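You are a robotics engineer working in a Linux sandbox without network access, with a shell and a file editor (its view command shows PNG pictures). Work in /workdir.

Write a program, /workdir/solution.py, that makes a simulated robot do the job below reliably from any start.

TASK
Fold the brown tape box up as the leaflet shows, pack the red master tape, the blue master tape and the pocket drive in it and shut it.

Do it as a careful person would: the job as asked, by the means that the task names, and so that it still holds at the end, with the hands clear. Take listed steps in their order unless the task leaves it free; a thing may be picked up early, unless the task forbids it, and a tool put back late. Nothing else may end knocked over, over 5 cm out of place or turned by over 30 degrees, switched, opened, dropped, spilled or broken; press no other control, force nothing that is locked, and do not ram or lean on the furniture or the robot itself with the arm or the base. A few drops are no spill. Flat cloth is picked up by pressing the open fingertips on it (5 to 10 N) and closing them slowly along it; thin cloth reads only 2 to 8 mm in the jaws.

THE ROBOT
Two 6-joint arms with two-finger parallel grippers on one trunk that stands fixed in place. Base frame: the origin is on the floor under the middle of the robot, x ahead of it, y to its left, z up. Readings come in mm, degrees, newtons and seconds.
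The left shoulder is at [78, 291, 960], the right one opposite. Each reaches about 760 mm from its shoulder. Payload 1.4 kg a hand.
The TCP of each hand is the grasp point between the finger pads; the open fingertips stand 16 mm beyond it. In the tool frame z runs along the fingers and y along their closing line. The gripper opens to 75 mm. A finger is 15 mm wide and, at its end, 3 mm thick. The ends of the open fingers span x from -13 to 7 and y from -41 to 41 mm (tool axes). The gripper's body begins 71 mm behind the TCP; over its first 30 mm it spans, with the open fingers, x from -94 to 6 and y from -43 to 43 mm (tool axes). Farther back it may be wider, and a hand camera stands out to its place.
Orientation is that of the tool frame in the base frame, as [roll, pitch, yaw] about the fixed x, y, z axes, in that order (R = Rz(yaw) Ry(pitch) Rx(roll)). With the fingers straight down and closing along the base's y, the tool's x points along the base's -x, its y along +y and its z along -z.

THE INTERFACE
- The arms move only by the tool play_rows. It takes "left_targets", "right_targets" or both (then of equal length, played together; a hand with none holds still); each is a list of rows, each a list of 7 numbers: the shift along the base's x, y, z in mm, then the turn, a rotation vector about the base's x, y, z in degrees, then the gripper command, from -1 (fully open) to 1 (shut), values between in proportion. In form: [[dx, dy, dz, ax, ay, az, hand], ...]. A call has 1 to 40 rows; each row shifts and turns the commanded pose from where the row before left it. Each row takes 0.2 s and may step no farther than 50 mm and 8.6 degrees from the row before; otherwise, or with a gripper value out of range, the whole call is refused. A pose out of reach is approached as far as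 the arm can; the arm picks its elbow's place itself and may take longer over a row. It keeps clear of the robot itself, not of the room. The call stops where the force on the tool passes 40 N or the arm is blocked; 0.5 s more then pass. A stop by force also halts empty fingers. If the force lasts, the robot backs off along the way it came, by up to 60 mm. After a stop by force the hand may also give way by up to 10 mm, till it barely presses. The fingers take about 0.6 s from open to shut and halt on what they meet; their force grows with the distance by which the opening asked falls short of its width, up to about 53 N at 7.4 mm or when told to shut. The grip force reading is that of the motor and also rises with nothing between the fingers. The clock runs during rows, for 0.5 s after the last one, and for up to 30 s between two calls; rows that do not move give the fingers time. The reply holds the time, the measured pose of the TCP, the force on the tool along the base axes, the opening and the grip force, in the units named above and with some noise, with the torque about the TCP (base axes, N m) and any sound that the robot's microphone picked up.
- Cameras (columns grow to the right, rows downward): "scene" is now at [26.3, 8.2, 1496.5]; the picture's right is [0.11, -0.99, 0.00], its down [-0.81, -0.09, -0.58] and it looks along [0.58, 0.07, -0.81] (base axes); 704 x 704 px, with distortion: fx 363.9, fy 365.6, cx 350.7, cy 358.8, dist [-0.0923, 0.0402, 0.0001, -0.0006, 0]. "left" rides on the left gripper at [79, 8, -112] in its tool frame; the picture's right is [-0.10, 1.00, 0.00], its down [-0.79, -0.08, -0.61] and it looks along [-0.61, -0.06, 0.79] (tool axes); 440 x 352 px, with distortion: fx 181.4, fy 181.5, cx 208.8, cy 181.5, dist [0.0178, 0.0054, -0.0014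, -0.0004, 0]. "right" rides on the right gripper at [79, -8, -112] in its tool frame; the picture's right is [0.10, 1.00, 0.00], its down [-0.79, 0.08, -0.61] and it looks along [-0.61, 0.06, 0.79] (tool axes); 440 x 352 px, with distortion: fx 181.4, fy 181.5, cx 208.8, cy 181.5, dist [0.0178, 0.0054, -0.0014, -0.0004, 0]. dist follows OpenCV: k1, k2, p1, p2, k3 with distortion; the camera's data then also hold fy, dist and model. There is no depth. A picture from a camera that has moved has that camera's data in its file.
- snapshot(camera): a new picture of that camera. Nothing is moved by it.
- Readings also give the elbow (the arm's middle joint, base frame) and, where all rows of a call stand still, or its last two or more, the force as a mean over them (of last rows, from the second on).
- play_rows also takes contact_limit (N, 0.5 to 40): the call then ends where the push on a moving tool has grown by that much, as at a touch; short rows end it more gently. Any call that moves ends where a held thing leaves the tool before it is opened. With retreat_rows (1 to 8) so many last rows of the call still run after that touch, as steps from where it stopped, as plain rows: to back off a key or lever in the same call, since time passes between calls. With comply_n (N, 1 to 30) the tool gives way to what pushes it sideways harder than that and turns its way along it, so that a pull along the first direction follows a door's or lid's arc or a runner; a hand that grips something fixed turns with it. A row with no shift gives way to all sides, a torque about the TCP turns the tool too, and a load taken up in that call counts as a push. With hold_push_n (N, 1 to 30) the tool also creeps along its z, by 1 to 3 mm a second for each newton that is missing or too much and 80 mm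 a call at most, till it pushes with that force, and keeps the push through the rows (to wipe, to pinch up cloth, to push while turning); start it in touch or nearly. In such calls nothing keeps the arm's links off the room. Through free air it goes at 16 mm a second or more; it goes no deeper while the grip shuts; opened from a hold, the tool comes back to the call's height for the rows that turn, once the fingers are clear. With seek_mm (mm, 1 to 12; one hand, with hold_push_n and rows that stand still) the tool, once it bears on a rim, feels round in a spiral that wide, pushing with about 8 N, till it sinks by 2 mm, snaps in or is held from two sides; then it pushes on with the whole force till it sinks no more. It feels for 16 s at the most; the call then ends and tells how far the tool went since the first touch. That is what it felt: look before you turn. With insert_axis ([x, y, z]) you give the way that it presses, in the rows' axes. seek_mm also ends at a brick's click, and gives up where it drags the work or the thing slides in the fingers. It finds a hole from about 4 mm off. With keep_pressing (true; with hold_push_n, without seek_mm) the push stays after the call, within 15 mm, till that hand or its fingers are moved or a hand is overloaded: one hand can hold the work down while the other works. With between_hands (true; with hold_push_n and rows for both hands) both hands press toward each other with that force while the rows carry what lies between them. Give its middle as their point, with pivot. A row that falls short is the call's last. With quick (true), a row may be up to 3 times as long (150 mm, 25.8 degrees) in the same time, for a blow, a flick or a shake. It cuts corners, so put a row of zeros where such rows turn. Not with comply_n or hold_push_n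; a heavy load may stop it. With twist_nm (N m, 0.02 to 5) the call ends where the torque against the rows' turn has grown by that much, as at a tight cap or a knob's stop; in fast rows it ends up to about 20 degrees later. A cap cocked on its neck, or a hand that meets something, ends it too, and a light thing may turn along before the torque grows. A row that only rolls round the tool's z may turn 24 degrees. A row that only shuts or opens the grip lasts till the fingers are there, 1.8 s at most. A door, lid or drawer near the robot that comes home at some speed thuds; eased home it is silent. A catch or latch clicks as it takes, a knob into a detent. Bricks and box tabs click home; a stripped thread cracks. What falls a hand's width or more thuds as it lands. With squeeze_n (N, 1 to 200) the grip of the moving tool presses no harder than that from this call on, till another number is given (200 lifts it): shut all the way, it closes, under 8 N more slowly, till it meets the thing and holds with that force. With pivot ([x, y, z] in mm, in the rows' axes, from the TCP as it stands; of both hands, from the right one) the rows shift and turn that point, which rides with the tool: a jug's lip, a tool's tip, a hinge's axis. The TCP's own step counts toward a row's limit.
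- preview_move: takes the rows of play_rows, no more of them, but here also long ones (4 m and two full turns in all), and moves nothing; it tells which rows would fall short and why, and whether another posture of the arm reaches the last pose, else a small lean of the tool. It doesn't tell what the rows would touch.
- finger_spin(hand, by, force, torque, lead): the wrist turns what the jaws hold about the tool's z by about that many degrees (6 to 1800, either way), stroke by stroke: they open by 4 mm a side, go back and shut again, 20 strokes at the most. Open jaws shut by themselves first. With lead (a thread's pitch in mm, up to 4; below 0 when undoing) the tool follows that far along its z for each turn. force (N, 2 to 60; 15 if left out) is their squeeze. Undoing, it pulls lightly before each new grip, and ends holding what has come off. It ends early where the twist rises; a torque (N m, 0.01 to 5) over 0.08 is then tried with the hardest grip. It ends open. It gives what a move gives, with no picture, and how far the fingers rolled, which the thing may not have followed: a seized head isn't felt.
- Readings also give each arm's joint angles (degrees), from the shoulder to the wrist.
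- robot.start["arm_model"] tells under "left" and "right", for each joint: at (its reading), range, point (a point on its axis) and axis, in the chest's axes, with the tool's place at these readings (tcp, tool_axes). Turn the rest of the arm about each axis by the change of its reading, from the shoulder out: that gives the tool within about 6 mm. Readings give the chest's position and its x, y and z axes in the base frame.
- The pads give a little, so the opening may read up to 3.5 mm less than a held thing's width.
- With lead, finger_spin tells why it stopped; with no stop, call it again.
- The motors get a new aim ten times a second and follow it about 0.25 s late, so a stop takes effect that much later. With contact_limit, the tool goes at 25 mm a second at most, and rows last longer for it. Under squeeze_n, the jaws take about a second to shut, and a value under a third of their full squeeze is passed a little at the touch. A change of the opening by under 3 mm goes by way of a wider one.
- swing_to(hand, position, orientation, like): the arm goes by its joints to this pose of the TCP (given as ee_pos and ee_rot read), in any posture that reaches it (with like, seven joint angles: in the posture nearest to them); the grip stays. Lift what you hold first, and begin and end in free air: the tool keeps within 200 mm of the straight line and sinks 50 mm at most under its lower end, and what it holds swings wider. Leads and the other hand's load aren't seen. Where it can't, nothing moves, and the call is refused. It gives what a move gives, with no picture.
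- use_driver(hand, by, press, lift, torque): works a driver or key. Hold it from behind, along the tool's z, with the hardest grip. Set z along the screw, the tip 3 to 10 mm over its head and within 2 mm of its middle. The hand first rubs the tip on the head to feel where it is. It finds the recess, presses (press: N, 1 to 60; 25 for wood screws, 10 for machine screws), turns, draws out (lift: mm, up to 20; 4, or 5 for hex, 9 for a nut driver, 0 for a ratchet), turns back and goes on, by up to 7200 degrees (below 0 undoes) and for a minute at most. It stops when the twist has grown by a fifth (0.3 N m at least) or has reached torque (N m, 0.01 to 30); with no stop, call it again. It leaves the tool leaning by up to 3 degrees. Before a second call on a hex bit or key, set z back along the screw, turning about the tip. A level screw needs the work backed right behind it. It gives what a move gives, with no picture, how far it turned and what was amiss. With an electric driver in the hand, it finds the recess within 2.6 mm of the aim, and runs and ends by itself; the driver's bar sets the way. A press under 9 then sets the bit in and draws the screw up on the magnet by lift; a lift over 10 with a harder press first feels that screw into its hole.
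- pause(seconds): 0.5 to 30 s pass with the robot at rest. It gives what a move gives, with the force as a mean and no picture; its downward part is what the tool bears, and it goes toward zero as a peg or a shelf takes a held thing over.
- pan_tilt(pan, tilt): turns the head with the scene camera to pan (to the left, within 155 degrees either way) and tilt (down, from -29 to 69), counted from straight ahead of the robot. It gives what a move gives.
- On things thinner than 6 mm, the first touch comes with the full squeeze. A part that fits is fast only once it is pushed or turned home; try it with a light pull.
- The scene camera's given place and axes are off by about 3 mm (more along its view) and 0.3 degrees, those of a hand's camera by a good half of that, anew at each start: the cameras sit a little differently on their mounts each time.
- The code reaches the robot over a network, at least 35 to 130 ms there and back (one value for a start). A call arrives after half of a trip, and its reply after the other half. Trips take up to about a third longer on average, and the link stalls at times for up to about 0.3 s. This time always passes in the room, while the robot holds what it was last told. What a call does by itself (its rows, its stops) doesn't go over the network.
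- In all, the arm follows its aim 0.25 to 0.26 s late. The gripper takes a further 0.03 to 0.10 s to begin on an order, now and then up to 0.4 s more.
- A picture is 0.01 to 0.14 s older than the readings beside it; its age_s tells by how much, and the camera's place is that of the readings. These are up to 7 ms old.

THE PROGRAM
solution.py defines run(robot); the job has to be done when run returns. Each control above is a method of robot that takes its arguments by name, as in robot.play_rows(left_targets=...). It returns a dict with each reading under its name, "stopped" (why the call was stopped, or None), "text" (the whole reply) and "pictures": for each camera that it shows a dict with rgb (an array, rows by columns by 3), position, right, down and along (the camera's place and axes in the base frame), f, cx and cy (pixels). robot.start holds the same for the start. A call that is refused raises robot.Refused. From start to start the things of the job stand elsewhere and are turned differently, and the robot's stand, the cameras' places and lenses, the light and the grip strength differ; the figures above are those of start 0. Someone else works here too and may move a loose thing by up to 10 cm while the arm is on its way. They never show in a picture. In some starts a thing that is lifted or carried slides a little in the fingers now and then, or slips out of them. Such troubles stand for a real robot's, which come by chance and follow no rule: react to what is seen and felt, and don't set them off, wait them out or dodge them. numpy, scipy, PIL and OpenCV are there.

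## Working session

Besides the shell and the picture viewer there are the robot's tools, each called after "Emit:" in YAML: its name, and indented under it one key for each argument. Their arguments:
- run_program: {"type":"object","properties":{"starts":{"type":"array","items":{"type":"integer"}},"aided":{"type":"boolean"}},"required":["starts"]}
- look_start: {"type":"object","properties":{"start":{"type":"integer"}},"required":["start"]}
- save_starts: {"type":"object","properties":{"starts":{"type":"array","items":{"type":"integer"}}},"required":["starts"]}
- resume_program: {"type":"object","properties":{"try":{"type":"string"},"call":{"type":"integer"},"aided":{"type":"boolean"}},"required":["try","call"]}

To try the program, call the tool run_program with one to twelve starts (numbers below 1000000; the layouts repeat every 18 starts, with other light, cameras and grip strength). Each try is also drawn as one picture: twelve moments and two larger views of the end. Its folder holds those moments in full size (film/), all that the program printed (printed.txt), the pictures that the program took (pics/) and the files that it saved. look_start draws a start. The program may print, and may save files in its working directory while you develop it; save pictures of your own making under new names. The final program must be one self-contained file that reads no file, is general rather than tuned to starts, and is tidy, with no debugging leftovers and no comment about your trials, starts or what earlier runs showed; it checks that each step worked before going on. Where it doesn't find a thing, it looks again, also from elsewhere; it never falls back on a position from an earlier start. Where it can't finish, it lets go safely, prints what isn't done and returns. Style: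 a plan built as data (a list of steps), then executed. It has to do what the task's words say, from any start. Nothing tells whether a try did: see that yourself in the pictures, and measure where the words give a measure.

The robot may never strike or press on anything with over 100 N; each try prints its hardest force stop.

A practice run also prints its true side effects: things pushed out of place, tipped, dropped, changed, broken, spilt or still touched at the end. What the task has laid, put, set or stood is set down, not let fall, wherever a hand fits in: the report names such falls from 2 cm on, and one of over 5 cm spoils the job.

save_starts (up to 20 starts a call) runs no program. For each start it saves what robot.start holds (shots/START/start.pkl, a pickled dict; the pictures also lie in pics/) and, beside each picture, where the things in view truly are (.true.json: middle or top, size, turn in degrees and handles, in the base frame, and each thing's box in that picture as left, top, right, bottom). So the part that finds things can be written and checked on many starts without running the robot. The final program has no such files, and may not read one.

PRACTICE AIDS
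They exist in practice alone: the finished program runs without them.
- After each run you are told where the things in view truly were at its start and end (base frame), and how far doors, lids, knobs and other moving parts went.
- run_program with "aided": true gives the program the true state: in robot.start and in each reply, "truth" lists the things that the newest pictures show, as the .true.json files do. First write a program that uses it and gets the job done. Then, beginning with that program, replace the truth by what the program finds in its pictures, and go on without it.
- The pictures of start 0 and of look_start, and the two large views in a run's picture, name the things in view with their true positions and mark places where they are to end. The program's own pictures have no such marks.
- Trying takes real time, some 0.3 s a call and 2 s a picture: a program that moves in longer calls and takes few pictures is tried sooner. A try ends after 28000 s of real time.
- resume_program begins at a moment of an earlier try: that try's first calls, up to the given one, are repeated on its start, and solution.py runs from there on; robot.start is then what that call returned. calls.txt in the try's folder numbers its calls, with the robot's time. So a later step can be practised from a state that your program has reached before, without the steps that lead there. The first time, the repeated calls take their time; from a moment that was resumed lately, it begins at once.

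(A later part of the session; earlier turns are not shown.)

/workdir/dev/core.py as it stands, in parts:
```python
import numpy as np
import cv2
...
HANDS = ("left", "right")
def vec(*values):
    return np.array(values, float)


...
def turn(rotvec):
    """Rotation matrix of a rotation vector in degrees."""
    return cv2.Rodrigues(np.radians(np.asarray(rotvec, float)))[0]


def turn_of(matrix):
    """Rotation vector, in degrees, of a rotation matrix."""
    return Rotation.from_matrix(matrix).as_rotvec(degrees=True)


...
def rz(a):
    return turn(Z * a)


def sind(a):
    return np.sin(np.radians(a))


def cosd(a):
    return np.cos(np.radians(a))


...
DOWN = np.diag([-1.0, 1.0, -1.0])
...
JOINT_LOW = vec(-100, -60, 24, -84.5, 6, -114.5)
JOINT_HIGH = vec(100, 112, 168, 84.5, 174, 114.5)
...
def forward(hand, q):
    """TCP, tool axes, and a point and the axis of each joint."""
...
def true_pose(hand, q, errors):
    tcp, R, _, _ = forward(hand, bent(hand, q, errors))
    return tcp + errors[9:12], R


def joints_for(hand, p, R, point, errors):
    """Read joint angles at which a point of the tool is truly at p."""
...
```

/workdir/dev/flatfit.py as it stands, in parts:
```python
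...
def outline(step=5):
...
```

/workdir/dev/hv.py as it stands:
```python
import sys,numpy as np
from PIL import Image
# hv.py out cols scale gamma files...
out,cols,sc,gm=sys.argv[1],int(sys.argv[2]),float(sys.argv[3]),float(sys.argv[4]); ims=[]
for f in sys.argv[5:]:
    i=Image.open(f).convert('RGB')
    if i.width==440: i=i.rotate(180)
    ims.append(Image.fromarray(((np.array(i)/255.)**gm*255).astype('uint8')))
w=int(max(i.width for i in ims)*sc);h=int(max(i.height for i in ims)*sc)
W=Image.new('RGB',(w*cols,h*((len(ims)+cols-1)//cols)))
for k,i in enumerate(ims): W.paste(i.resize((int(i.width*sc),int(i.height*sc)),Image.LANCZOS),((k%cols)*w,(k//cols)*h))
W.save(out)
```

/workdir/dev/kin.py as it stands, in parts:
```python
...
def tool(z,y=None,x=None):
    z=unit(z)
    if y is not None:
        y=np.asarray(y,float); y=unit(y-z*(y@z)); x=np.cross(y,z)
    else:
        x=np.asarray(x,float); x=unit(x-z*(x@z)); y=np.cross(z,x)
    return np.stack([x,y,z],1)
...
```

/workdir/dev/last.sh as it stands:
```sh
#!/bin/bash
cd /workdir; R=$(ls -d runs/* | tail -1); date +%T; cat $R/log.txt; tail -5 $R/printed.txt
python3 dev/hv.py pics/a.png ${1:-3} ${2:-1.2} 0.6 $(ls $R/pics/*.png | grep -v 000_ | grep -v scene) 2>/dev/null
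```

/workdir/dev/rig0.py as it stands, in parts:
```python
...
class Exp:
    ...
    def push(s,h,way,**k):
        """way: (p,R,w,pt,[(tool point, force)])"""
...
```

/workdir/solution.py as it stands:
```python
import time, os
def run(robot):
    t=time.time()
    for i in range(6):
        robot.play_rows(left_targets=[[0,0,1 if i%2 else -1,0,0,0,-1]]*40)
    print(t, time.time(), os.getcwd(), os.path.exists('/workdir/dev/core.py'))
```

Emit:
run_program:
  starts: [14,0,1,2]
  aided: true

```text
start 14: the program ran to its end; ended at 52 s after 6 calls; force stops 0; side effects: none; picture: runs/025_start14/film.png
truly, at the start (base frame, mm): brown tape box middle [331.0, 69.0, 751.0], turned 7.0 degrees; master tape middle [359.0, -167.0, 760.0], turned -66.0 degrees; brown tape box inside top [331.0, 70.0, 753.0], turned 7.0 degrees; master tape middle [283.0, -289.0, 758.0], turned 136.0 degrees; pocket drive middle [508.0, -250.0, 760.0], turned 91.0 degrees; brown tape box left side middle [215.0, 54.0, 751.0], turned to -0.0 degrees (shut 90.0, open 0.0); brown tape box front wall middle [347.0, -53.0, 751.0], turned to -0.0 degrees (shut 90.0, open 0.0); brown tape box left front ear middle [231.0, -68.0, 751.0], turned to -0.0 degrees (shut 90.0, open 0.0); brown tape box back wall middle [316.0, 190.0, 751.0], turned to 0.0 degrees (shut 90.0, open 0.0); brown tape box left back ear middle [200.0, 175.0, 751.0], turned to 0.0 degrees (shut 90.0, open 0.0); brown tape box wall top middle [350.0, -81.0, 751.0], turned to -0.0 degrees (shut 90.0, open 0.0); brown tape box right side middle [448.0, 83.0, 751.0], turned to -0.0 degrees (shut 90.0, open 0.0); brown tape box inner wall middle [354.0, -110.0, 751.0], turned to 0.0 degrees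 (shut 90.0, open 0.0); brown tape box right front ear middle [463.0, -38.0, 751.0], turned to -0.0 degrees (shut 90.0, open 0.0); brown tape box right back ear middle [432.0, 204.0, 751.0], turned to 0.0 degrees (shut 90.0, open 0.0); brown tape box lid middle [302.0, 306.0, 751.0], turned to 0.0 degrees (shut 90.0, open 0.0)
truly, at the end (base frame, mm): brown tape box middle [331.0, 69.0, 751.0], turned 7.0 degrees; master tape middle [359.0, -167.0, 760.0], turned -66.0 degrees; brown tape box inside top [331.0, 70.0, 753.0], turned 7.0 degrees; master tape middle [283.0, -289.0, 758.0], turned 136.0 degrees; pocket drive middle [508.0, -250.0, 760.0], turned 91.0 degrees; brown tape box left side middle [215.0, 54.0, 751.0], turned to -0.0 degrees (shut 90.0, open 0.0); brown tape box front wall middle [347.0, -53.0, 751.0], turned to -0.0 degrees (shut 90.0, open 0.0); brown tape box left front ear middle [231.0, -68.0, 751.0], turned to -0.0 degrees (shut 90.0, open 0.0); brown tape box back wall middle [316.0, 190.0, 751.0], turned to 0.0 degrees (shut 90.0, open 0.0); brown tape box left back ear middle [200.0, 175.0, 751.0], turned to 0.0 degrees (shut 90.0, open 0.0); brown tape box wall top middle [350.0, -81.0, 751.0], turned to -0.0 degrees (shut 90.0, open 0.0); brown tape box right side middle [448.0, 83.0, 751.0], turned to -0.0 degrees (shut 90.0, open 0.0); brown tape box inner wall middle [354.0, -110.0, 751.0], turned to 0.0 degrees (shut 90.0, open 0.0); brown tape box right front ear middle [463.0, -38.0, 751.0], turned to -0.0 degrees (shut 90.0, open 0.0); brown tape box right back ear middle [432.0, 204.0, 751.0], turned to 0.0 degrees (shut 90.0, open 0.0); brown tape box lid middle [302.0, 306.0, 751.0], turned to 0.0 degrees (shut 90.0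, open 0.0)
truly, parts that move: brown tape box left side turns from 90 (shut) to 0 (open) degrees: -0 at the start, -0 to -0 on the way, -0 at the end; brown tape box front wall turns from 90 (shut) to 0 (open) degrees: -0 at the start, -0 to -0 on the way, -0 at the end; brown tape box left front ear turns from 90 (shut) to 0 (open) degrees: -0 at the start, -0 to -0 on the way, -0 at the end; brown tape box back wall turns from 90 (shut) to 0 (open) degrees: 0 at the start, 0 to 0 on the way, 0 at the end; brown tape box left back ear turns from 90 (shut) to 0 (open) degrees: 0 at the start, 0 to 0 on the way, 0 at the end; brown tape box wall top turns from 90 (shut) to 0 (open) degrees: -0 at the start, -0 to -0 on the way, -0 at the end; brown tape box right side turns from 90 (shut) to 0 (open) degrees: -0 at the start, -0 to -0 on the way, -0 at the end; brown tape box inner wall turns from 90 (shut) to 0 (open) degrees: 0 at the start, 0 to 0 on the way, 0 at the end
1797913639.6244872 1797913676.143941 /workdir/runs/025_start14 True

start 0: the program ran to its end; ended at 52 s after 6 calls; force stops 0; side effects: none; picture: runs/025_start0/film.png
truly, at the start (base frame, mm): brown tape box middle [473.0, 196.0, 751.0], turned -17.0 degrees; master tape middle [380.0, -229.0, 758.0], turned -100.0 degrees; brown tape box inside top [474.0, 197.0, 753.0], turned -17.0 degrees; master tape middle [735.0, -81.0, 758.0], turned -60.0 degrees; pocket drive middle [519.0, -97.0, 758.0], turned 22.0 degrees; brown tape box left front ear middle [325.0, 113.0, 751.0], turned to -0.0 degrees (shut 90.0, open 0.0); brown tape box left side middle [361.0, 230.0, 751.0], turned to 0.0 degrees (shut 90.0, open 0.0); brown tape box front wall middle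 [437.0, 79.0, 751.0], turned to -0.0 degrees (shut 90.0, open 0.0); brown tape box wall top middle [428.0, 51.0, 751.0], turned to 0.0 degrees (shut 90.0, open 0.0); brown tape box inner wall middle [420.0, 24.0, 751.0], turned to 0.0 degrees (shut 90.0, open 0.0); brown tape box left back ear middle [398.0, 347.0, 751.0], turned to 0.0 degrees (shut 90.0, open 0.0); brown tape box back wall middle [509.0, 312.0, 751.0], turned to -0.0 degrees (shut 90.0, open 0.0); brown tape box right front ear middle [548.0, 44.0, 751.0], turned to -0.0 degrees (shut 90.0, open 0.0); brown tape box right side middle [585.0, 161.0, 751.0], turned to 0.0 degrees (shut 90.0, open 0.0); brown tape box left lid wing middle [443.0, 459.0, 751.0], turned to 0.0 degrees (shut 90.0, open 0.0); brown tape box right back ear middle [621.0, 277.0, 751.0], turned to 0.0 degrees (shut 90.0, open 0.0)
truly, at the end (base frame, mm): brown tape box middle [473.0, 196.0, 751.0], turned -17.0 degrees; master tape middle [380.0, -229.0, 758.0], turned -100.0 degrees; brown tape box inside top [474.0, 197.0, 753.0], turned -17.0 degrees; master tape middle [735.0, -81.0, 758.0], turned -60.0 degrees; pocket drive middle [519.0, -97.0, 758.0], turned 22.0 degrees; brown tape box left front ear middle [325.0, 113.0, 751.0], turned to -0.0 degrees (shut 90.0, open 0.0); brown tape box left side middle [361.0, 230.0, 751.0], turned to 0.0 degrees (shut 90.0, open 0.0); brown tape box front wall middle [437.0, 79.0, 751.0], turned to -0.0 degrees (shut 90.0, open 0.0); brown tape box wall top middle [428.0, 51.0, 751.0], turned to 0.0 degrees (shut 90.0, open 0.0); brown tape box inner wall middle [420.0, 24.0, 751.0], turned to 0.0 degrees (shut 90.0, open 0.0); brown tape box left back ear middle [398.0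, 347.0, 751.0], turned to 0.0 degrees (shut 90.0, open 0.0); brown tape box back wall middle [509.0, 312.0, 751.0], turned to -0.0 degrees (shut 90.0, open 0.0); brown tape box right front ear middle [548.0, 44.0, 751.0], turned to -0.0 degrees (shut 90.0, open 0.0); brown tape box right side middle [585.0, 161.0, 751.0], turned to 0.0 degrees (shut 90.0, open 0.0); brown tape box left lid wing middle [443.0, 459.0, 751.0], turned to 0.0 degrees (shut 90.0, open 0.0); brown tape box right back ear middle [621.0, 277.0, 751.0], turned to 0.0 degrees (shut 90.0, open 0.0)
truly, parts that move: brown tape box left front ear turns from 90 (shut) to 0 (open) degrees: -0 at the start, -0 to -0 on the way, -0 at the end; brown tape box left side turns from 90 (shut) to 0 (open) degrees: 0 at the start, 0 to 0 on the way, 0 at the end; brown tape box front wall turns from 90 (shut) to 0 (open) degrees: -0 at the start, -0 to -0 on the way, -0 at the end; brown tape box wall top turns from 90 (shut) to 0 (open) degrees: 0 at the start, 0 to 0 on the way, 0 at the end; brown tape box inner wall turns from 90 (shut) to 0 (open) degrees: 0 at the start, 0 to 0 on the way, 0 at the end; brown tape box left back ear turns from 90 (shut) to 0 (open) degrees: 0 at the start, 0 to 0 on the way, 0 at the end; brown tape box back wall turns from 90 (shut) to 0 (open) degrees: -0 at the start, -0 to -0 on the way, -0 at the end; brown tape box right front ear turns from 90 (shut) to 0 (open) degrees: -0 at the start, -0 to -0 on the way, -0 at the end
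1797913639.6324308 1797913675.809683 /workdir/runs/025_start0 True

start 1: the program ran to its end; ended at 51 s after 6 calls; force stops 0; side effects: none; picture: runs/025_start1/film.png
truly, at the start (base frame, mm): brown tape box middle [331.0, 238.0, 751.0], turned -1.0 degrees; master tape middle [309.0, -217.0, 758.0], turned -99.0 degrees; brown tape box inside top [331.0, 239.0, 753.0], turned -1.0 degrees; master tape middle [509.0, -84.0, 758.0], turned -125.0 degrees; pocket drive middle [659.0, -80.0, 758.0], turned -162.0 degrees; brown tape box front wall middle [328.0, 115.0, 751.0], turned to -0.0 degrees (shut 90.0, open 0.0); brown tape box wall top middle [328.0, 87.0, 751.0], turned to -0.0 degrees (shut 90.0, open 0.0); brown tape box inner wall middle [327.0, 58.0, 751.0], turned to 0.0 degrees (shut 90.0, open 0.0); brown tape box left front ear middle [211.0, 118.0, 751.0], turned to -0.0 degrees (shut 90.0, open 0.0); brown tape box left side middle [214.0, 241.0, 751.0], turned to 0.0 degrees (shut 90.0, open 0.0); brown tape box right front ear middle [445.0, 112.0, 751.0], turned to -0.0 degrees (shut 90.0, open 0.0); brown tape box right side middle [448.0, 235.0, 751.0], turned to 0.0 degrees (shut 90.0, open 0.0); brown tape box back wall middle [334.0, 360.0, 751.0], turned to -0.0 degrees (shut 90.0, open 0.0); brown tape box left back ear middle [217.0, 362.0, 751.0], turned to 0.0 degrees (shut 90.0, open 0.0); brown tape box right back ear middle [451.0, 357.0, 751.0], turned to 0.0 degrees (shut 90.0, open 0.0); brown tape box lid middle [337.0, 477.0, 751.0], turned to 0.0 degrees (shut 90.0, open 0.0)
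truly, at the end (base frame, mm): brown tape box middle [331.0, 238.0, 751.0], turned -1.0 degrees; master tape middle [309.0, -217.0, 758.0], turned -99.0 degrees; brown tape box inside top [331.0, 239.0, 753.0], turned -1.0 degrees; master tape middle [509.0, -84.0, 758.0], turned -125.0 degrees; pocket drive middle [659.0, -80.0, 758.0], turned -162.0 degrees; brown tape box front wall middle [328.0, 115.0, 751.0], turned to -0.0 degrees (shut 90.0, open 0.0); brown tape box wall top middle [328.0, 87.0, 751.0], turned to -0.0 degrees (shut 90.0, open 0.0); brown tape box inner wall middle [327.0, 58.0, 751.0], turned to 0.0 degrees (shut 90.0, open 0.0); brown tape box left front ear middle [211.0, 118.0, 751.0], turned to -0.0 degrees (shut 90.0, open 0.0); brown tape box left side middle [214.0, 241.0, 751.0], turned to 0.0 degrees (shut 90.0, open 0.0); brown tape box right front ear middle [445.0, 112.0, 751.0], turned to -0.0 degrees (shut 90.0, open 0.0); brown tape box right side middle [448.0, 235.0, 751.0], turned to 0.0 degrees (shut 90.0, open 0.0); brown tape box back wall middle [334.0, 360.0, 751.0], turned to -0.0 degrees (shut 90.0, open 0.0); brown tape box left back ear middle [217.0, 362.0, 751.0], turned to 0.0 degrees (shut 90.0, open 0.0); brown tape box right back ear middle [451.0, 357.0, 751.0], turned to 0.0 degrees (shut 90.0, open 0.0); brown tape box lid middle [337.0, 477.0, 751.0], turned to 0.0 degrees (shut 90.0, open 0.0)
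truly, parts that move: brown tape box front wall turns from 90 (shut) to 0 (open) degrees: -0 at the start, -0 to -0 on the way, -0 at the end; brown tape box wall top turns from 90 (shut) to 0 (open) degrees: -0 at the start, -0 to -0 on the way, -0 at the end; brown tape box inner wall turns from 90 (shut) to 0 (open) degrees: 0 at the start, 0 to 0 on the way, 0 at the end; brown tape box left front ear turns from 90 (shut) to 0 (open) degrees: -0 at the start, -0 to -0 on the way, -0 at the end; brown tape box left side turns from 90 (shut) to 0 (open) degrees: 0 at the start, 0 to 0 on the way, 0 at the end; brown tape box right front ear turns from 90 (shut) to 0 (open) degrees: -0 at the start, -0 to -0 on the way, -0 at the end; brown tape box right side turns from 90 (shut) to 0 (open) degrees: 0 at the start, 0 to 0 on the way, 0 at the end; brown tape box back wall turns from 90 (shut) to 0 (open) degrees: -0 at the start, -0 to -0 on the way, -0 at the end
1797913639.610799 1797913678.1144888 /workdir/runs/025_start1 True

start 2: the program ran to its end; ended at 52 s after 6 calls; force stops 0; side effects: none; picture: runs/025_start2/film.png
truly, at the start (base frame, mm): brown tape box middle [396.0, 18.0, 751.0], turned 31.0 degrees; master tape middle [401.0, -340.0, 758.0], turned -48.0 degrees; brown tape box inside top [395.0, 19.0, 753.0], turned 31.0 degrees; master tape middle [438.0, -197.0, 761.0], turned -91.0 degrees; pocket drive middle [609.0, -185.0, 758.0], turned 33.0 degrees; brown tape box left front ear middle [358.0, -147.0, 751.0], turned to 0.0 degrees (shut 90.0, open 0.0); brown tape box left back ear middle [234.0, 63.0, 751.0], turned to 0.0 degrees (shut 90.0, open 0.0); brown tape box left side middle [295.0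, -42.0, 751.0], turned to 0.0 degrees (shut 90.0, open 0.0); brown tape box back wall middle [334.0, 123.0, 751.0], turned to -0.0 degrees (shut 90.0, open 0.0); brown tape box left lid wing middle [180.0, 172.0, 751.0], turned to 0.0 degrees (shut 90.0, open 0.0); brown tape box lid middle [274.0, 224.0, 751.0], turned to 0.0 degrees (shut 90.0, open 0.0); brown tape box inner wall middle [488.0, -137.0, 751.0], turned to -0.0 degrees (shut 90.0, open 0.0); brown tape box wall top middle [473.0, -112.0, 752.0], turned to -0.0 degrees (shut 90.0, open 0.0); brown tape box front wall middle [459.0, -87.0, 752.0], turned to 0.0 degrees (shut 90.0, open 0.0); brown tape box right back ear middle [435.0, 182.0, 751.0], turned to 0.0 degrees (shut 90.0, open 0.0); brown tape box right side middle [497.0, 78.0, 752.0], turned to -0.0 degrees (shut 90.0, open 0.0)
truly, at the end (base frame, mm): brown tape box middle [396.0, 18.0, 751.0], turned 31.0 degrees; master tape middle [401.0, -340.0, 758.0], turned -48.0 degrees; brown tape box inside top [395.0, 19.0, 753.0], turned 31.0 degrees; master tape middle [438.0, -197.0, 761.0], turned -91.0 degrees; pocket drive middle [609.0, -185.0, 758.0], turned 33.0 degrees; brown tape box left front ear middle [358.0, -147.0, 751.0], turned to 0.0 degrees (shut 90.0, open 0.0); brown tape box left back ear middle [234.0, 63.0, 751.0], turned to 0.0 degrees (shut 90.0, open 0.0); brown tape box left side middle [295.0, -42.0, 751.0], turned to 0.0 degrees (shut 90.0, open 0.0); brown tape box back wall middle [334.0, 123.0, 751.0], turned to -0.0 degrees (shut 90.0, open 0.0); brown tape box left lid wing middle [180.0, 172.0, 751.0], turned to 0.0 degrees (shut 90.0, open 0.0); brown tape box lid middle [274.0, 224.0, 751.0], turned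 to 0.0 degrees (shut 90.0, open 0.0); brown tape box inner wall middle [488.0, -137.0, 751.0], turned to -0.0 degrees (shut 90.0, open 0.0); brown tape box wall top middle [473.0, -112.0, 752.0], turned to -0.0 degrees (shut 90.0, open 0.0); brown tape box front wall middle [459.0, -87.0, 752.0], turned to 0.0 degrees (shut 90.0, open 0.0); brown tape box right back ear middle [435.0, 182.0, 751.0], turned to 0.0 degrees (shut 90.0, open 0.0); brown tape box right side middle [497.0, 78.0, 752.0], turned to -0.0 degrees (shut 90.0, open 0.0)
truly, parts that move: brown tape box left front ear turns from 90 (shut) to 0 (open) degrees: 0 at the start, 0 to 0 on the way, 0 at the end; brown tape box left back ear turns from 90 (shut) to 0 (open) degrees: 0 at the start, 0 to 0 on the way, 0 at the end; brown tape box left side turns from 90 (shut) to 0 (open) degrees: 0 at the start, 0 to 0 on the way, 0 at the end; brown tape box back wall turns from 90 (shut) to 0 (open) degrees: -0 at the start, -0 to -0 on the way, -0 at the end; brown tape box left lid wing turns from 90 (shut) to 0 (open) degrees: 0 at the start, 0 to 0 on the way, 0 at the end; brown tape box lid turns from 90 (shut) to 0 (open) degrees: 0 at the start, 0 to 0 on the way, 0 at the end; brown tape box inner wall turns from 90 (shut) to 0 (open) degrees: -0 at the start, -0 to -0 on the way, -0 at the end; brown tape box wall top turns from 90 (shut) to 0 (open) degrees: -0 at the start, -0 to -0 on the way, -0 at the end
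1797913642.528211 1797913681.4309814 /workdir/runs/025_start2 True
```

```bash
cd /workdir; head -12 runs/024*/calls.txt | cut -c1-150; tail -3 runs/024*/calls.txt| cut -c1-150; tail -2 runs/024*/log.txt; ls runs/024*; python3 - <<'E'
import pickle,glob
L=pickle.load(open(glob.glob('/workdir/runs/024*')[0]+'/log.pkl','rb'))
print(len(L)); print(L[9][2]['text'])
for t in L[9][2]['truth']: print(t['name'],t.get('now'),t.get('centre'))
E
grep -l preview runs/*/calls.txt | head -3
```

```text
1 0.8 s play_rows
2 4.0 s play_rows
3 4.8 s play_rows
4 6.1 s play_rows
5 6.2 s snapshot
6 9.2 s play_rows
7 11.8 s play_rows
8 13.4 s play_rows
9 16.2 s play_rows
10 17.8 s play_rows
11 18.7 s play_rows
12 20.9 s play_rows
48 140.0 s play_rows
49 170.6 s pause
50 170.7 s snapshot
#49 box[-24  -2   1]/9/0 rs=70
#50 wall 161.8508698940277 snap 4.814489364624023
calls.txt
film
film.png
log.pkl
log.txt
pics
printed.txt
solution.py
51
time: 16.2
left_ee_pos: [409.6, 73.1, 769.7]
left_ee_rot: [168.3, 3.4, 95.0]
left_contact_force: [1.8, -2.0, 25.5]
left_torque: [-0.05, 0.54, 0.01]
left_grip_width: 43.0
left_grasp_force: 0.0
left_joint angles: [39.6, 42.0, 0.0, 97.9, 29.4, 95.8, -45.5]
left_elbow: [212.5, 174.2, 1154.6]
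right_ee_pos: [251.8, -383.4, 997.8]
right_ee_rot: [-179.2, 2.0, -178.7]
right_contact_force: [1.3, -0.1, 0.4]
right_torque: [-0.01, 0.0, 0.0]
right_grip_width: 75.0
right_grasp_force: 0.1
right_joint angles: [-19.2, -6.8, 0.0, 106.6, 78.0, 90.1, -20.5]
right_elbow: [50.9, -293.7, 1223.1]
left joints allow a turn about the tool's z of: [70.0, -170.0]
chest position: [-0.1, -0.2, 960.1]
chest axes: [[1.0, 0.0, 0.0003], [0.0, 1.0, 0.0001], [-0.0003, -0.0001, 1.0]]
head pan, tilt: [-10.9, 64.0]
brown tape box None [332.0, 69.0, 751.0]
master tape None [360.0, -167.0, 760.0]
brown tape box inside None None
master tape None [283.0, -289.0, 758.0]
pocket drive None [508.0, -250.0, 760.0]
brown tape box right side 0.1 [449.0, 83.0, 751.0]
brown tape box right back ear 0.1 [433.0, 204.0, 752.0]
brown tape box right front ear 0.0 [464.0, -38.0, 752.0]
brown tape box back wall 0.1 [317.0, 190.0, 751.0]
brown tape box front wall 0.0 [348.0, -53.0, 752.0]
brown tape box wall top -0.0 [351.0, -81.0, 752.0]
brown tape box left side 0.0 [216.0, 54.0, 752.0]
brown tape box inner wall -0.0 [355.0, -109.0, 752.0]
brown tape box right lid wing 0.0 [408.0, 323.0, 752.0]
brown tape box left back ear 0.0 [201.0, 175.0, 752.0]
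brown tape box left front ear 0.0 [232.0, -67.0, 752.0]
runs/009_start14/calls.txt
runs/010_start14/calls.txt
```

```bash
mkdir -p /workdir/src && cd /workdir/src && cp ../dev/core.py p1_core.py && cat >> p1_core.py <<'E'


class Frame:
    """An origin and axes in the base frame."""

    def __init__(self, origin, axes):
        self.origin, self.axes = np.asarray(origin, float), axes

    def at(self, x, y, z=0.0):
        return self.origin + self.axes @ vec(x, y, z)

    def local(self, points):
        return (points - self.origin) @ self.axes

    def child(self, x, y, yaw):
        return Frame(self.at(x, y), self.axes @ rz(yaw))
E
cat > p2_rig.py <<'E'


# ---------------------------------------------------------------- moving the arms

TABLE = 750.0
OPEN = 75.0
TIP = vec(0, 0, 16)
COMPLIANCE = vec(0.72, 0.72, 0.72, 5.7, 5.7, 5.7)       # degrees per N m
STICTION = vec(0.22, 0.33, 0.33, 0.22, 0.28, 0.3)       # degrees that a joint trails its order
PARKED = {"left": vec(190, 440, 990), "right": vec(190, -440, 990)}


class Trouble(Exception):
    """A step did not go as planned."""


def fingertip(side, opening):
    """The inner edge of one fingertip in the tool frame; side is the sign of its y."""
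    return vec(0, side * opening / 2, 16)


class Goal:
    """Where a point of the tool is to be, the opening ordered, and the forces to exert.

    The joints are soft, so a force is exerted by ordering them beyond the pose by what it bends them.
    loads lists pairs of a point of the tool and a force along the base axes.
    """

    def __init__(self, place, axes, opening, point=TIP, loads=(), pace=25.0, rows=1):
        self.place, self.axes, self.opening, self.point = np.asarray(place, float), axes, opening, point
        self.force = sum((np.asarray(f, float) for _, f in loads), np.zeros(3))
        self.torque = sum((np.cross(axes @ (at - point), f) for at, f in loads), np.zeros(3))
        self.pace, self.rows = pace, rows

    def but(self, **changes):
        other = copy.copy(self)
        other.__dict__.update(changes)
        return other

    def about(self, point):
        """The same goal, told for another point of the tool."""
        shift = self.axes @ (point - self.point)
        return self.but(place=self.place + shift, point=point, torque=self.torque - np.cross(shift, self.force))

    def eased(self, rows=3):
        return self.but(force=np.zeros(3), torque=np.zeros(3), rows=rows)

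    def toward(self, other, share):
        mixed = {name: getattr(self, name) + share * (getattr(other, name) - getattr(self, name))
                 for name in ("place", "opening", "point", "force", "torque")}
        return other.but(axes=turn(share * turn_of(other.axes @ self.axes.T)) @ self.axes, **mixed)


class Rig:
    """Moves the hands to true poses, given the errors of the arms' readings."""

    def __init__(self, robot):
        self.robot = robot
        self.reading = robot.start
        self.errors = {hand: np.zeros(12) for hand in HANDS}
        self.ordered, self.wanted, self.drift, self.goal = {}, {}, {}, {}
        self.squeeze = {hand: 200 for hand in HANDS}
        for hand in HANDS:
            self.restart(hand, min(OPEN, self.width(hand)))

    def restart(self, hand, opening):
        """Takes the measured pose for the ordered one."""
        self.ordered[hand] = self.wanted[hand] = self.joints(hand)
        self.drift[hand] = np.zeros(6)
        self.goal[hand] = Goal(self.where(hand), self.pose(hand)[1], opening)

    def joints(self, hand):
        return np.array(self.reading[hand + "_joint angles"])[[0, 1, 3, 4, 5, 6]]

    def width(self, hand):
        return self.reading[hand + "_grip_width"]

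    def force(self, hand):
        return np.array(self.reading[hand + "_contact_force"])

    def pose(self, hand):
        return true_pose(hand, self.joints(hand), self.errors[hand])

    def where(self, hand, point=TIP):
        tcp, axes = self.pose(hand)
        return tcp + axes @ point

    def joints_at(self, hand, goal):
        return joints_for(hand, goal.place, goal.axes, goal.point, self.errors[hand])

    def order_for(self, hand, goal):
        """The joint angles to order for a goal, allowing for its loads and for friction."""
        q = self.joints_at(hand, goal)
        self.drift[hand] = np.clip(self.drift[hand] + (q - self.wanted[hand]) / 0.6, -1, 1)
        self.wanted[hand] = q
        tcp, R, at, axes = forward(hand, q)
        torques = (np.cross(axes, tcp + R @ goal.point - at) @ goal.force + axes @ goal.torque) / 1000
        return np.clip(q + COMPLIANCE * torques + STICTION * self.drift[hand], JOINT_LOW - 0.3, JOINT_HIGH + 0.3)

    def line(self, hand, goals):
        """Goals, one a row, along straight lines through the given ones."""
        steps, last = [], self.goal[hand]
        for goal in goals:
            if np.abs(goal.point - last.point)[[0, 2]].max() > 0.1:
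                last = last.about(goal.point)
            turned = np.linalg.norm(turn_of(goal.axes @ last.axes.T))
            moved = np.linalg.norm(goal.place - last.place)
            count = int(np.ceil(max(goal.rows, moved / goal.pace, turned / min(7.0, goal.pace / 2.5)) - 1e-6))
            steps += [last.toward(goal, i / count) for i in range(1, count + 1)]
            last = goal
        return steps

    def swing(self, hand, goal, height):
        """Goals that rise to a height over the table, turn the wrist the way that it can, and sink to a goal."""
        start = self.goal[hand].eased(1).about(goal.point)
        ends = [g.but(place=vec(*g.place[:2], max(g.place[2], TABLE + height)), pace=40.0) for g in (start, goal)]
        first, last = (self.joints_at(hand, g) for g in ends)
        count = int(np.ceil(max(1, np.linalg.norm(ends[1].place - ends[0].place) / 40, np.abs(last - first)[3:].max() / 7)))
        across = [ends[0].toward(ends[1], i / count).but(
            axes=true_pose(hand, first + (last - first) * i / count, self.errors[hand])[1], pace=45.0, rows=1)
            for i in range(1, count + 1)]
        return ends[:1] * (ends[0].place[2] > start.place[2] + 1) + across + [goal]

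    def move(self, squeeze=None, **ways):
        """Takes the hands through their lists of goals, together."""
        steps = {hand: self.line(hand, goals) for hand, goals in ways.items()}
        rows = {hand: [] for hand in ways}
        for i in range(max(map(len, steps.values()))):
            orders, parts = {}, 1
            for hand in ways:
                self.goal[hand] = steps[hand][min(i, len(steps[hand]) - 1)]
                orders[hand] = self.order_for(hand, self.goal[hand])
                (a, A), (b, B) = (forward(hand, q)[:2] for q in (self.ordered[hand], orders[hand]))
                parts = max(parts, np.linalg.norm(b - a) / 48, np.linalg.norm(turn_of(B @ A.T)) / 8.3)
            for hand in ways:
                poses = [forward(hand, q)[:2] for q in np.linspace(self.ordered[hand], orders[hand], int(np.ceil(parts)) + 1)]
                grip = float(np.clip(1 - 2 * self.goal[hand].opening / OPEN, -1, 1))
                rows[hand] += [[*map(float, b - a), *map(float, turn_of(B @ A.T)), grip]
                               for (a, A), (b, B) in zip(poses, poses[1:])]
                self.ordered[hand] = orders[hand]
        options = {} if squeeze is None else {"squeeze_n": squeeze}
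        for i in range(0, max(map(len, rows.values())), 40):
            self.reading = self.robot.play_rows(**{hand + "_targets": r[i:i + 40] for hand, r in rows.items()}, **options)
            short = [str(self.reading[key]) for key in self.reading if "reach" in key]
            if self.reading["stopped"] or short:
                for hand in HANDS:
                    self.restart(hand, self.goal[hand].opening)
                raise Trouble("a move was stopped: " + (self.reading["stopped"] or short[0]))

    def go(self, hand, *goals, squeeze=None):
        self.move(squeeze, **{hand: goals})

    def travel(self, height=90.0, **goals):
        self.move(200, **{hand: self.swing(hand, goal, height) for hand, goal in goals.items()})

    def wait(self, seconds):
        self.reading = self.robot.pause(seconds=seconds)

    def park(self, *hands):
        self.travel(130.0, **{hand: Goal(PARKED[hand], DOWN, OPEN) for hand in hands})
E
sed -i 's/^import numpy as np/import copy\n\nimport numpy as np/' p1_core.py
cat > zz_dev.py <<'E'


# ================================================================ DEV
import pickle, time, os, glob, traceback
np.set_printoptions(suppress=True, precision=1, linewidth=220)
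CAL={'left':vec(0.04,0.14,0.42,2.73,0.65,1.93,0.03,0.23,0.31,22.4,.6,2.7),'right':vec(-0.15,-0.11,-0.79,1.62,0.16,1.13,0.03,0.25,0.72,8.9,.4,2.1)}
NAMES={'right side':'far side','left side':'near side','right front ear':'far front ear','left front ear':'near front ear','right back ear':'far back ear','left back ear':'near back ear','right lid wing':'far wing','left lid wing':'near wing','lid flap':'flap'}
SHORT={'far side':'fS','near side':'nS','far front ear':'fFE','near front ear':'nFE','far back ear':'fBE','near back ear':'nBE','far wing':'fW','near wing':'nW','flap':'fl','front wall':'FW','wall top':'WT','inner wall':'IW','back wall':'BW','lid':'lid'}
class Rec:
    def __init__(s,r,n0=0):
        s._r=r; s.start=r.start; s.Refused=r.Refused; s.n0=n0; s.log=[('start',{},{k:v for k,v in r.start.items() if k!='pictures'})]; s.f=open('log.txt','w'); s.truth={}; s.items=[]; s.fresh=set(); s.see(r.start)
    def see(s,o):
        T=o.get('truth') or []
        if T: s.fresh=set(); s.items=[t for t in T if 'box' not in t['name']]
        for t in T:
            n=t['name'].replace('brown tape box','').strip(); n=NAMES.get(n,n); s.truth[n]=t; s.fresh.add(n)
    def __getattr__(s,n):
        def f(**k):
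            t0=time.time(); o=getattr(s._r,n)(**k); o['wall']=time.time()-t0; s.log.append((n,k,{a:b for a,b in o.items() if a!='pictures'})); s.see(o); return o
        return f
    def n(s): return s.n0+len(s.log)-1
    def p(s,*a): print('#%d'%s.n(),*a,file=s.f,flush=True)
    def save(s): s.p('wall %.0f'%sum(l[2].get('wall',0) for l in s.log),'sim',s.log[-1][2].get('time')); pickle.dump(s.log,open('log.pkl','wb'))
    def angles(s):
        b=s.truth.get('')
        if not b: return ''
        return 'box(%d,%d,%d)%d/%d '%(*b['centre'][:2],b['centre'][2]-751,b['yaw'],b['tilt'])+' '.join('%s=%.0f'%(SHORT[k],t['now']) for k,t in s.truth.items() if k in s.fresh and abs(t.get('now',0))>.7)
REC=None
def say(*a): REC.p(*a)
def tell(job,hand,tag='',frame=None):
    rig=job.rig;f=frame or job.box.frame;g=rig.goal[hand]
    say(tag,hand[0],'want',f.local(g.place).round().astype(int),'is',f.local(rig.where(hand,g.point)).round().astype(int),'F',(f.axes.T@rig.force(hand)).round().astype(int),'w',rig.width(hand),REC.angles(),[l[:60] for l in rig.reading['text'].split('\n') if not l.startswith(('left','right','time','chest','head','stop'))] or '')
def true_look(job,*a,**k):
    REC.snapshot(camera='scene');true_update(job)
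def true_update(job):
    b=REC.truth['']
    job.box.pose=vec(*b['centre'][:2],b['yaw'])
    for n,t in REC.truth.items():
        if 'now' in t: job.box.angles[n]=t['now']
def mark(job,name):
    job.rig.robot=None;reading=job.rig.reading;job.rig.reading={k:v for k,v in reading.items() if k!='pictures'}
    pickle.dump((job.__dict__,REC.truth),open('state_%d.pkl'%REC.n(),'wb'));job.rig.robot=REC;say('=====',name,'t=%.0f'%reading['time'])
def run(robot):
    global REC
    REC=Rec(robot,RESUME[1] if RESUME else 0);job=Job(REC)
    if RESUME:
        d,t=pickle.load(open(glob.glob('/workdir/runs/%03d_*%s'%(RESUME[0],RESUME[2] if len(RESUME)>2 else ''))[0]+'/state_%d.pkl'%RESUME[1],'rb'));job.__dict__.update(d);job.rig.robot=REC;REC.truth={**t,**REC.truth}
    try: main(job)
    except Exception: say(traceback.format_exc()[-900:])
    finally: REC.save()
E
cat > p3_box.py <<'E'


# ---------------------------------------------------------------- the box

CARD = 3.0


def mirrored(half):
    return half + [(-x, y) for x, y in half[::-1]]


def box_panels():
    """For each panel of the flat blank: its parent, a point and the axis of its crease, and its outline.

    The box's x runs across it, away from the robot; its y runs from the front wall to the lid.
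    """
    panels = {}

    def add(name, parent, pivot, axis, outline):
        panels[name] = (parent, vec(*pivot, 0), vec(*axis, 0), np.array([(x, y, 0.0) for x, y in outline]))

    add("base", None, (0, 0), (1, 0), mirrored([(91.5, -97), (91.5, 96)]))
    add("front wall", "base", (0, -97), (-1, 0), mirrored([(93, -148), (93, -97)]))
    add("wall top", "front wall", (0, -148), (-1, 0), mirrored([(90, -154.5), (90, -148)]))
    add("inner wall", "wall top", (0, -154.5), (-1, 0),
        mirrored([(32, -204.5), (33, -207.5), (67, -207.5), (68, -204.5), (87, -204.5), (89.5, -154.5)]))
    add("back wall", "base", (0, 96), (1, 0), mirrored([(92, 96), (92, 147)]))
    add("lid", "back wall", (0, 147), (1, 0), mirrored([(87.5, 147), (87.5, 331)]))
    add("flap", "lid", (0, 331), (1, 0), mirrored([(82, 331), (71, 371)]))
    for s, name in ((1, "far"), (-1, "near")):
        def sided(outline):
            return [(s * x, y) for x, y in outline][::s]
        add(name + " side", "base", (s * 91.5, 0), (0, -s), sided([(91.5, -93.5), (143, -93.5), (143, 93), (91.5, 93)]))
        add(name + " front ear", name + " side", (0, -93.5), (-1, 0),
            sided([(94.5, -154), (131.5, -154), (141.5, -134), (141.5, -93.5), (94.5, -93.5)]))
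        add(name + " back ear", name + " side", (0, 93), (1, 0),
            sided([(94.5, 93), (141.1, 93), (141.1, 131.5), (131.3, 151), (94.5, 151)]))
        add(name + " wing", "lid", (s * 86.5, 0), (0, -s),
            sided([(86.5, 151), (104, 160), (119, 178), (130, 199), (130, 306), (86.5, 323)]))
    return panels


PANELS = box_panels()
CREASES = [name for name in PANELS if name != "base"]


class Box:
    """Where the box lies (x, y, yaw) and how far each panel is folded."""

    def __init__(self):
        self.pose = np.zeros(3)
        self.angles = dict.fromkeys(CREASES, 0.0)

    @property
    def frame(self):
        return Frame(vec(*self.pose[:2], TABLE), rz(self.pose[2]))
E
cat > p5_skills.py <<'E'


# ---------------------------------------------------------------- skills

def press_down(rig, hand, goal, force, loads=None):
    """Sinks gently from above a goal and builds up a push."""
    loaded = Goal(goal.place, goal.axes, goal.opening, goal.point, loads or [(goal.point, -force * Z)], rows=4)
    return [goal.but(place=goal.place + 12 * Z, pace=16.0), goal.but(pace=6.0), loaded]


def lift_off(rig, hand, height=30.0):
    goal = rig.goal[hand].eased()
    return [goal, goal.but(place=goal.place + 8 * Z, rows=1), goal.but(place=goal.place + height * Z, rows=1)]


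def drag_box(job, hand, pose, spot=(0, 0), spin=0):
    """Slides the box to a pose with both open fingertips pressed on it."""
    rig = job.rig
    now, then = job.box.frame, Frame(vec(*pose[:2], TABLE), rz(pose[2]))
    start, end = (Goal(f.at(*spot, 1), f.axes @ rz(spin) @ DOWN, OPEN) for f in (now, then))
    rig.travel(**{hand: start.but(place=start.place + 35 * Z)})
    way = press_down(rig, hand, start, 12)
    rig.go(hand, *way, end.but(force=way[-1].force, pace=12.0), end.but(force=way[-1].force, rows=2), end.eased(6))
    tell(job, hand, 'drag')
    rig.go(hand, *lift_off(rig, hand))


class Pinch:
    """Folds a panel with one hand: one fingertip presses the card inside the crease, the other takes the panel's edge."""

    def __init__(self, job, hand, crease, span, spin):
        self.job, self.rig, self.hand, self.span = job, job.rig, hand, span
        self.spec = crease, spin

    def aim(self):
        crease, spin = self.spec
        box = self.job.box.frame
        self.frame = box.child(*crease)
        self.upright = box.axes @ rz(spin) @ DOWN
        self.outer = np.sign(self.upright[:, 1] @ self.frame.axes[:, 0])

    def goal(self, inset, tilt, width, order, push=0.0, inward=0.0, outer=0.0, height=0.0, **timing):
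        """The inner fingertip stands inset from the crease; the hand leans inward by tilt."""
        out, along = self.frame.axes[:, 0], self.frame.axes[:, 1]
        tips = [fingertip(side * self.outer, width) for side in (-1, 1)]
        return Goal(self.frame.at(-inset, 0, height), turn(-tilt * along) @ self.upright, order, tips[0],
                    [(tips[0], -push * Z - inward * out), (tips[1], -outer * Z)], **timing)

    def seat(self, inset, width, outer=4.0):
        self.rig.go(self.hand, self.goal(inset, -3, width, width, height=9, pace=16.0), self.goal(inset, -3, width, width, pace=5.0),
                    self.goal(inset, -3, width, width, 10, outer=outer, rows=2), self.goal(inset, -3, width, width, PUSH, outer=outer, rows=3), squeeze=200)

    def leave(self, inset, tilt):
        """Opens the jaws as the hand comes upright, so that the panel springs back freely."""
        width = self.rig.width(self.hand)
        self.rig.goal[self.hand] = self.goal(inset, tilt, width, width, PUSH)
        self.rig.go(self.hand, self.goal(inset, tilt / 2, OPEN, OPEN, PUSH * .7, rows=3, pace=16.0), self.goal(inset, 0, OPEN, OPEN, 0, rows=2, pace=16.0),
                    self.goal(inset, -3, OPEN, OPEN, height=9), squeeze=200)

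    def tell(self, tag):
        w = self.rig.width(self.hand)
        say(tag, 'in', self.frame.local(self.rig.where(self.hand, fingertip(-self.outer, w)))[::2], 'out', self.frame.local(self.rig.where(self.hand, fingertip(self.outer, w)))[::2], 'w', w, 'F', (self.frame.axes.T @ self.rig.force(self.hand)).round().astype(int)[::2], REC.angles())

    def ratchet(self, angle):
        """One stroke that bends a panel from its set angle a good deal farther."""
        rig, hand = self.rig, self.hand
        inset = 19.0
        reach = inset + self.span * cosd(angle)
        self.seat(inset, min(OPEN, reach + 7))
        rig.go(hand, self.goal(inset, -3, reach, 0, PUSH, 1, 3 * (angle < 8), rows=1), self.goal(inset, -3, reach, 0, PUSH, 1, 3 * (angle < 8), rows=4), squeeze=11)
        self.tell('shut')
        width = rig.width(hand)
        tilt, closing = (13, 0) if angle < 1.5 else (33, 7) if angle < 12 else (28, 14)
        rig.go(hand, self.goal(inset, tilt, width - closing, 0, PUSH, 3, pace=6.5))
        self.tell('tilt')
        self.leave(inset, tilt)

    def crease(self, angle, target, lean):
        """Bends a panel that already stands up on to target degrees and holds it there."""
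        rig, hand = self.rig, self.hand
        inset = min(50.0, OPEN - 6 - self.span * cosd(angle))
        self.seat(inset, OPEN, 0.0)

        def width_for(bend, tilt):
            if bend <= 90 + tilt:
                return (self.span * cosd(bend) + inset) * cosd(tilt) + (self.span * sind(bend) - 1.5) * sind(tilt) + 1.5
            return (inset * sind(bend) + 1.5 * cosd(bend) + 1.5) / sind(bend - tilt)
        way = []
        for bend in np.r_[np.linspace(angle + 10, 75 + lean, 6), np.linspace(90 + lean, target, 4)]:
            tilt = np.clip(bend - 65, 0, lean)
            width = min(OPEN, width_for(bend, tilt))
            way.append(self.goal(inset, tilt, width, width - 1, PUSH, 3, pace=12.0))
        rig.go(hand, *way[:6])
        self.tell('half %.0f %.0f' % (inset, way[5].opening))
        rig.go(hand, *way[6:], way[-1].but(rows=14))
        self.tell('over %.0f' % way[-1].opening)
        self.leave(inset, lean)


PUSH = 26.0
E
cat > p6_plan.py <<'E'


class Job:
    def __init__(self, robot):
        self.rig = Rig(robot)
        self.box = Box()
E
cat > ../dev/mk.sh <<'E'
#!/bin/bash
# mk.sh experiment [resume tuple]
cd /workdir/src; cat p[0-9]*.py zz_dev.py ../dev/$1.py > ../solution.py; echo "RESUME=${2:-None}" >> ../solution.py; python3 -m py_compile ../solution.py
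E
chmod +x ../dev/mk.sh
cat > ../dev/f1.py <<'E'
def fold(job,name,hand,crease,span,spin,target,lean):
    P=Pinch(job,hand,crease,span,spin);true_update(job);P.aim()
    job.rig.travel(**{hand:P.goal(19,-3,OPEN,OPEN,height=45)})
    for i in range(9):
        true_update(job);P.aim();a=job.box.angles[name];say(name,a)
        if a>=target-4: break
        if a<28: P.ratchet(a)
        else: P.crease(a,target*1.5+13 if a>55 else 125,lean)
    job.rig.go(hand,*lift_off(job.rig,hand,80))
def main(job):
    rig=job.rig;rig.errors=CAL
    for h in HANDS: rig.restart(h,OPEN)
    rig.park(*HANDS);true_look(job)
    g=Goal(vec(359,-167,750+17),rz(24)@DOWN,30)
    rig.travel(right=g.but(place=g.place+30*Z));rig.go('right',*press_down(rig,'right',g,6));e=rig.goal['right'].but(place=vec(400,-260,765),pace=15.,rows=1);rig.go('right',e,e.eased());rig.park('right')
    drag_box(job,'left',(350,90,0));rig.park('left');true_look(job);mark(job,'dragged')
    fold(job,'far side','left',(91.5,10,0),51.5,-90,90,35);mark(job,'far')
    fold(job,'near side','left',(-91.5,10,180),51.5,-90,90,35);rig.park('left');true_look(job);mark(job,'near')
E
../dev/mk.sh f1
```

```text
(no output)
```

Emit:
run_program:
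  starts: [14]
  aided: true

```text
start 14: the program ran to its end; ended at 0 s after 0 calls; force stops 0; side effects: none; picture: runs/026_start14/film.png
truly, at the start (base frame, mm): brown tape box middle [331.0, 69.0, 751.0], turned 7.0 degrees; master tape middle [359.0, -167.0, 760.0], turned -66.0 degrees; brown tape box inside top [331.0, 70.0, 753.0], turned 7.0 degrees; master tape middle [283.0, -289.0, 758.0], turned 136.0 degrees; pocket drive middle [508.0, -250.0, 760.0], turned 91.0 degrees; brown tape box left side middle [215.0, 54.0, 751.0], turned to -0.0 degrees (shut 90.0, open 0.0); brown tape box front wall middle [347.0, -53.0, 751.0], turned to -0.0 degrees (shut 90.0, open 0.0); brown tape box left front ear middle [231.0, -68.0, 751.0], turned to -0.0 degrees (shut 90.0, open 0.0); brown tape box back wall middle [316.0, 190.0, 751.0], turned to 0.0 degrees (shut 90.0, open 0.0); brown tape box left back ear middle [200.0, 175.0, 751.0], turned to 0.0 degrees (shut 90.0, open 0.0); brown tape box wall top middle [350.0, -81.0, 751.0], turned to -0.0 degrees (shut 90.0, open 0.0); brown tape box right side middle [448.0, 83.0, 751.0], turned to -0.0 degrees (shut 90.0, open 0.0); brown tape box inner wall middle [354.0, -110.0, 751.0], turned to 0.0 degrees (shut 90.0, open 0.0); brown tape box right front ear middle [463.0, -38.0, 751.0], turned to -0.0 degrees (shut 90.0, open 0.0); brown tape box right back ear middle [432.0, 204.0, 751.0], turned to 0.0 degrees (shut 90.0, open 0.0); brown tape box lid middle [302.0, 306.0, 751.0], turned to 0.0 degrees (shut 90.0, open 0.0)
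truly, at the end (base frame, mm): brown tape box middle [331.0, 69.0, 751.0], turned 7.0 degrees; master tape middle [359.0, -167.0, 760.0], turned -66.0 degrees; brown tape box inside top [331.0, 70.0, 753.0], turned 7.0 degrees; master tape middle [283.0, -289.0, 758.0], turned 136.0 degrees; pocket drive middle [508.0, -250.0, 760.0], turned 91.0 degrees; brown tape box left side middle [215.0, 54.0, 751.0], turned to -0.0 degrees (shut 90.0, open 0.0); brown tape box front wall middle [347.0, -53.0, 751.0], turned to -0.0 degrees (shut 90.0, open 0.0); brown tape box left front ear middle [231.0, -68.0, 751.0], turned to -0.0 degrees (shut 90.0, open 0.0); brown tape box back wall middle [316.0, 190.0, 751.0], turned to 0.0 degrees (shut 90.0, open 0.0); brown tape box left back ear middle [200.0, 175.0, 751.0], turned to 0.0 degrees (shut 90.0, open 0.0); brown tape box wall top middle [350.0, -81.0, 751.0], turned to -0.0 degrees (shut 90.0, open 0.0); brown tape box right side middle [448.0, 83.0, 751.0], turned to -0.0 degrees (shut 90.0, open 0.0); brown tape box inner wall middle [354.0, -110.0, 751.0], turned to 0.0 degrees (shut 90.0, open 0.0); brown tape box right front ear middle [463.0, -38.0, 751.0], turned to -0.0 degrees (shut 90.0, open 0.0); brown tape box right back ear middle [432.0, 204.0, 751.0], turned to 0.0 degrees (shut 90.0, open 0.0); brown tape box lid middle [302.0, 306.0, 751.0], turned to 0.0 degrees (shut 90.0, open 0.0)
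truly, parts that move: brown tape box left side turns from 90 (shut) to 0 (open) degrees: -0 at the start, -0 to -0 on the way, -0 at the end; brown tape box front wall turns from 90 (shut) to 0 (open) degrees: -0 at the start, -0 to -0 on the way, -0 at the end; brown tape box left front ear turns from 90 (shut) to 0 (open) degrees: -0 at the start, -0 to -0 on the way, -0 at the end; brown tape box back wall turns from 90 (shut) to 0 (open) degrees: 0 at the start, 0 to 0 on the way, 0 at the end; brown tape box left back ear turns from 90 (shut) to 0 (open) degrees: 0 at the start, 0 to 0 on the way, 0 at the end; brown tape box wall top turns from 90 (shut) to 0 (open) degrees: -0 at the start, -0 to -0 on the way, -0 at the end; brown tape box right side turns from 90 (shut) to 0 (open) degrees: -0 at the start, -0 to -0 on the way, -0 at the end; brown tape box inner wall turns from 90 (shut) to 0 (open) degrees: 0 at the start, 0 to 0 on the way, 0 at the end
```

```bash
/workdir/dev/last.sh
```

```text
04:31:24
#0 Traceback (most recent call last):
  File "solution.py", line 551, in run
    try: main(job)
         ~~~~^^^^^
  File "solution.py", line 566, in main
    rig.park(*HANDS);true_look(job)
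    ~~~~~~~~^^^^^^^^
  File "solution.py", line 341, in park
    self.travel(130.0, **{hand: Goal(PARKED[hand], DOWN, OPEN) for hand in hands})
    ~~~~~~~~~~~^^^^^^^^^^^^^^^^^^^^^^^^^^^^^^^^^^^^^^^^^^^^^^^^^^^^^^^^^^^^^^^^^^^
  File "solution.py", line 335, in travel
    self.move(200, **{hand: self.swing(hand, goal, height) for hand, goal in goals.items()})
                            ~~~~~~~~~~^^^^^^^^^^^^^^^^^^^^
  File "solution.py", line 303, in swing
    return ends[:1] * (ends[0].place[2] > start.place[2] + 1) + across + [goal]
           ~~~~~~~~~^~~~~~~~~~~~~~~~~~~~~~~~~~~~~~~~~~~~~~~~~
TypeError: can't multiply sequence by non-int of type 'numpy.bool'

#0 wall 0 sim 0.0
```

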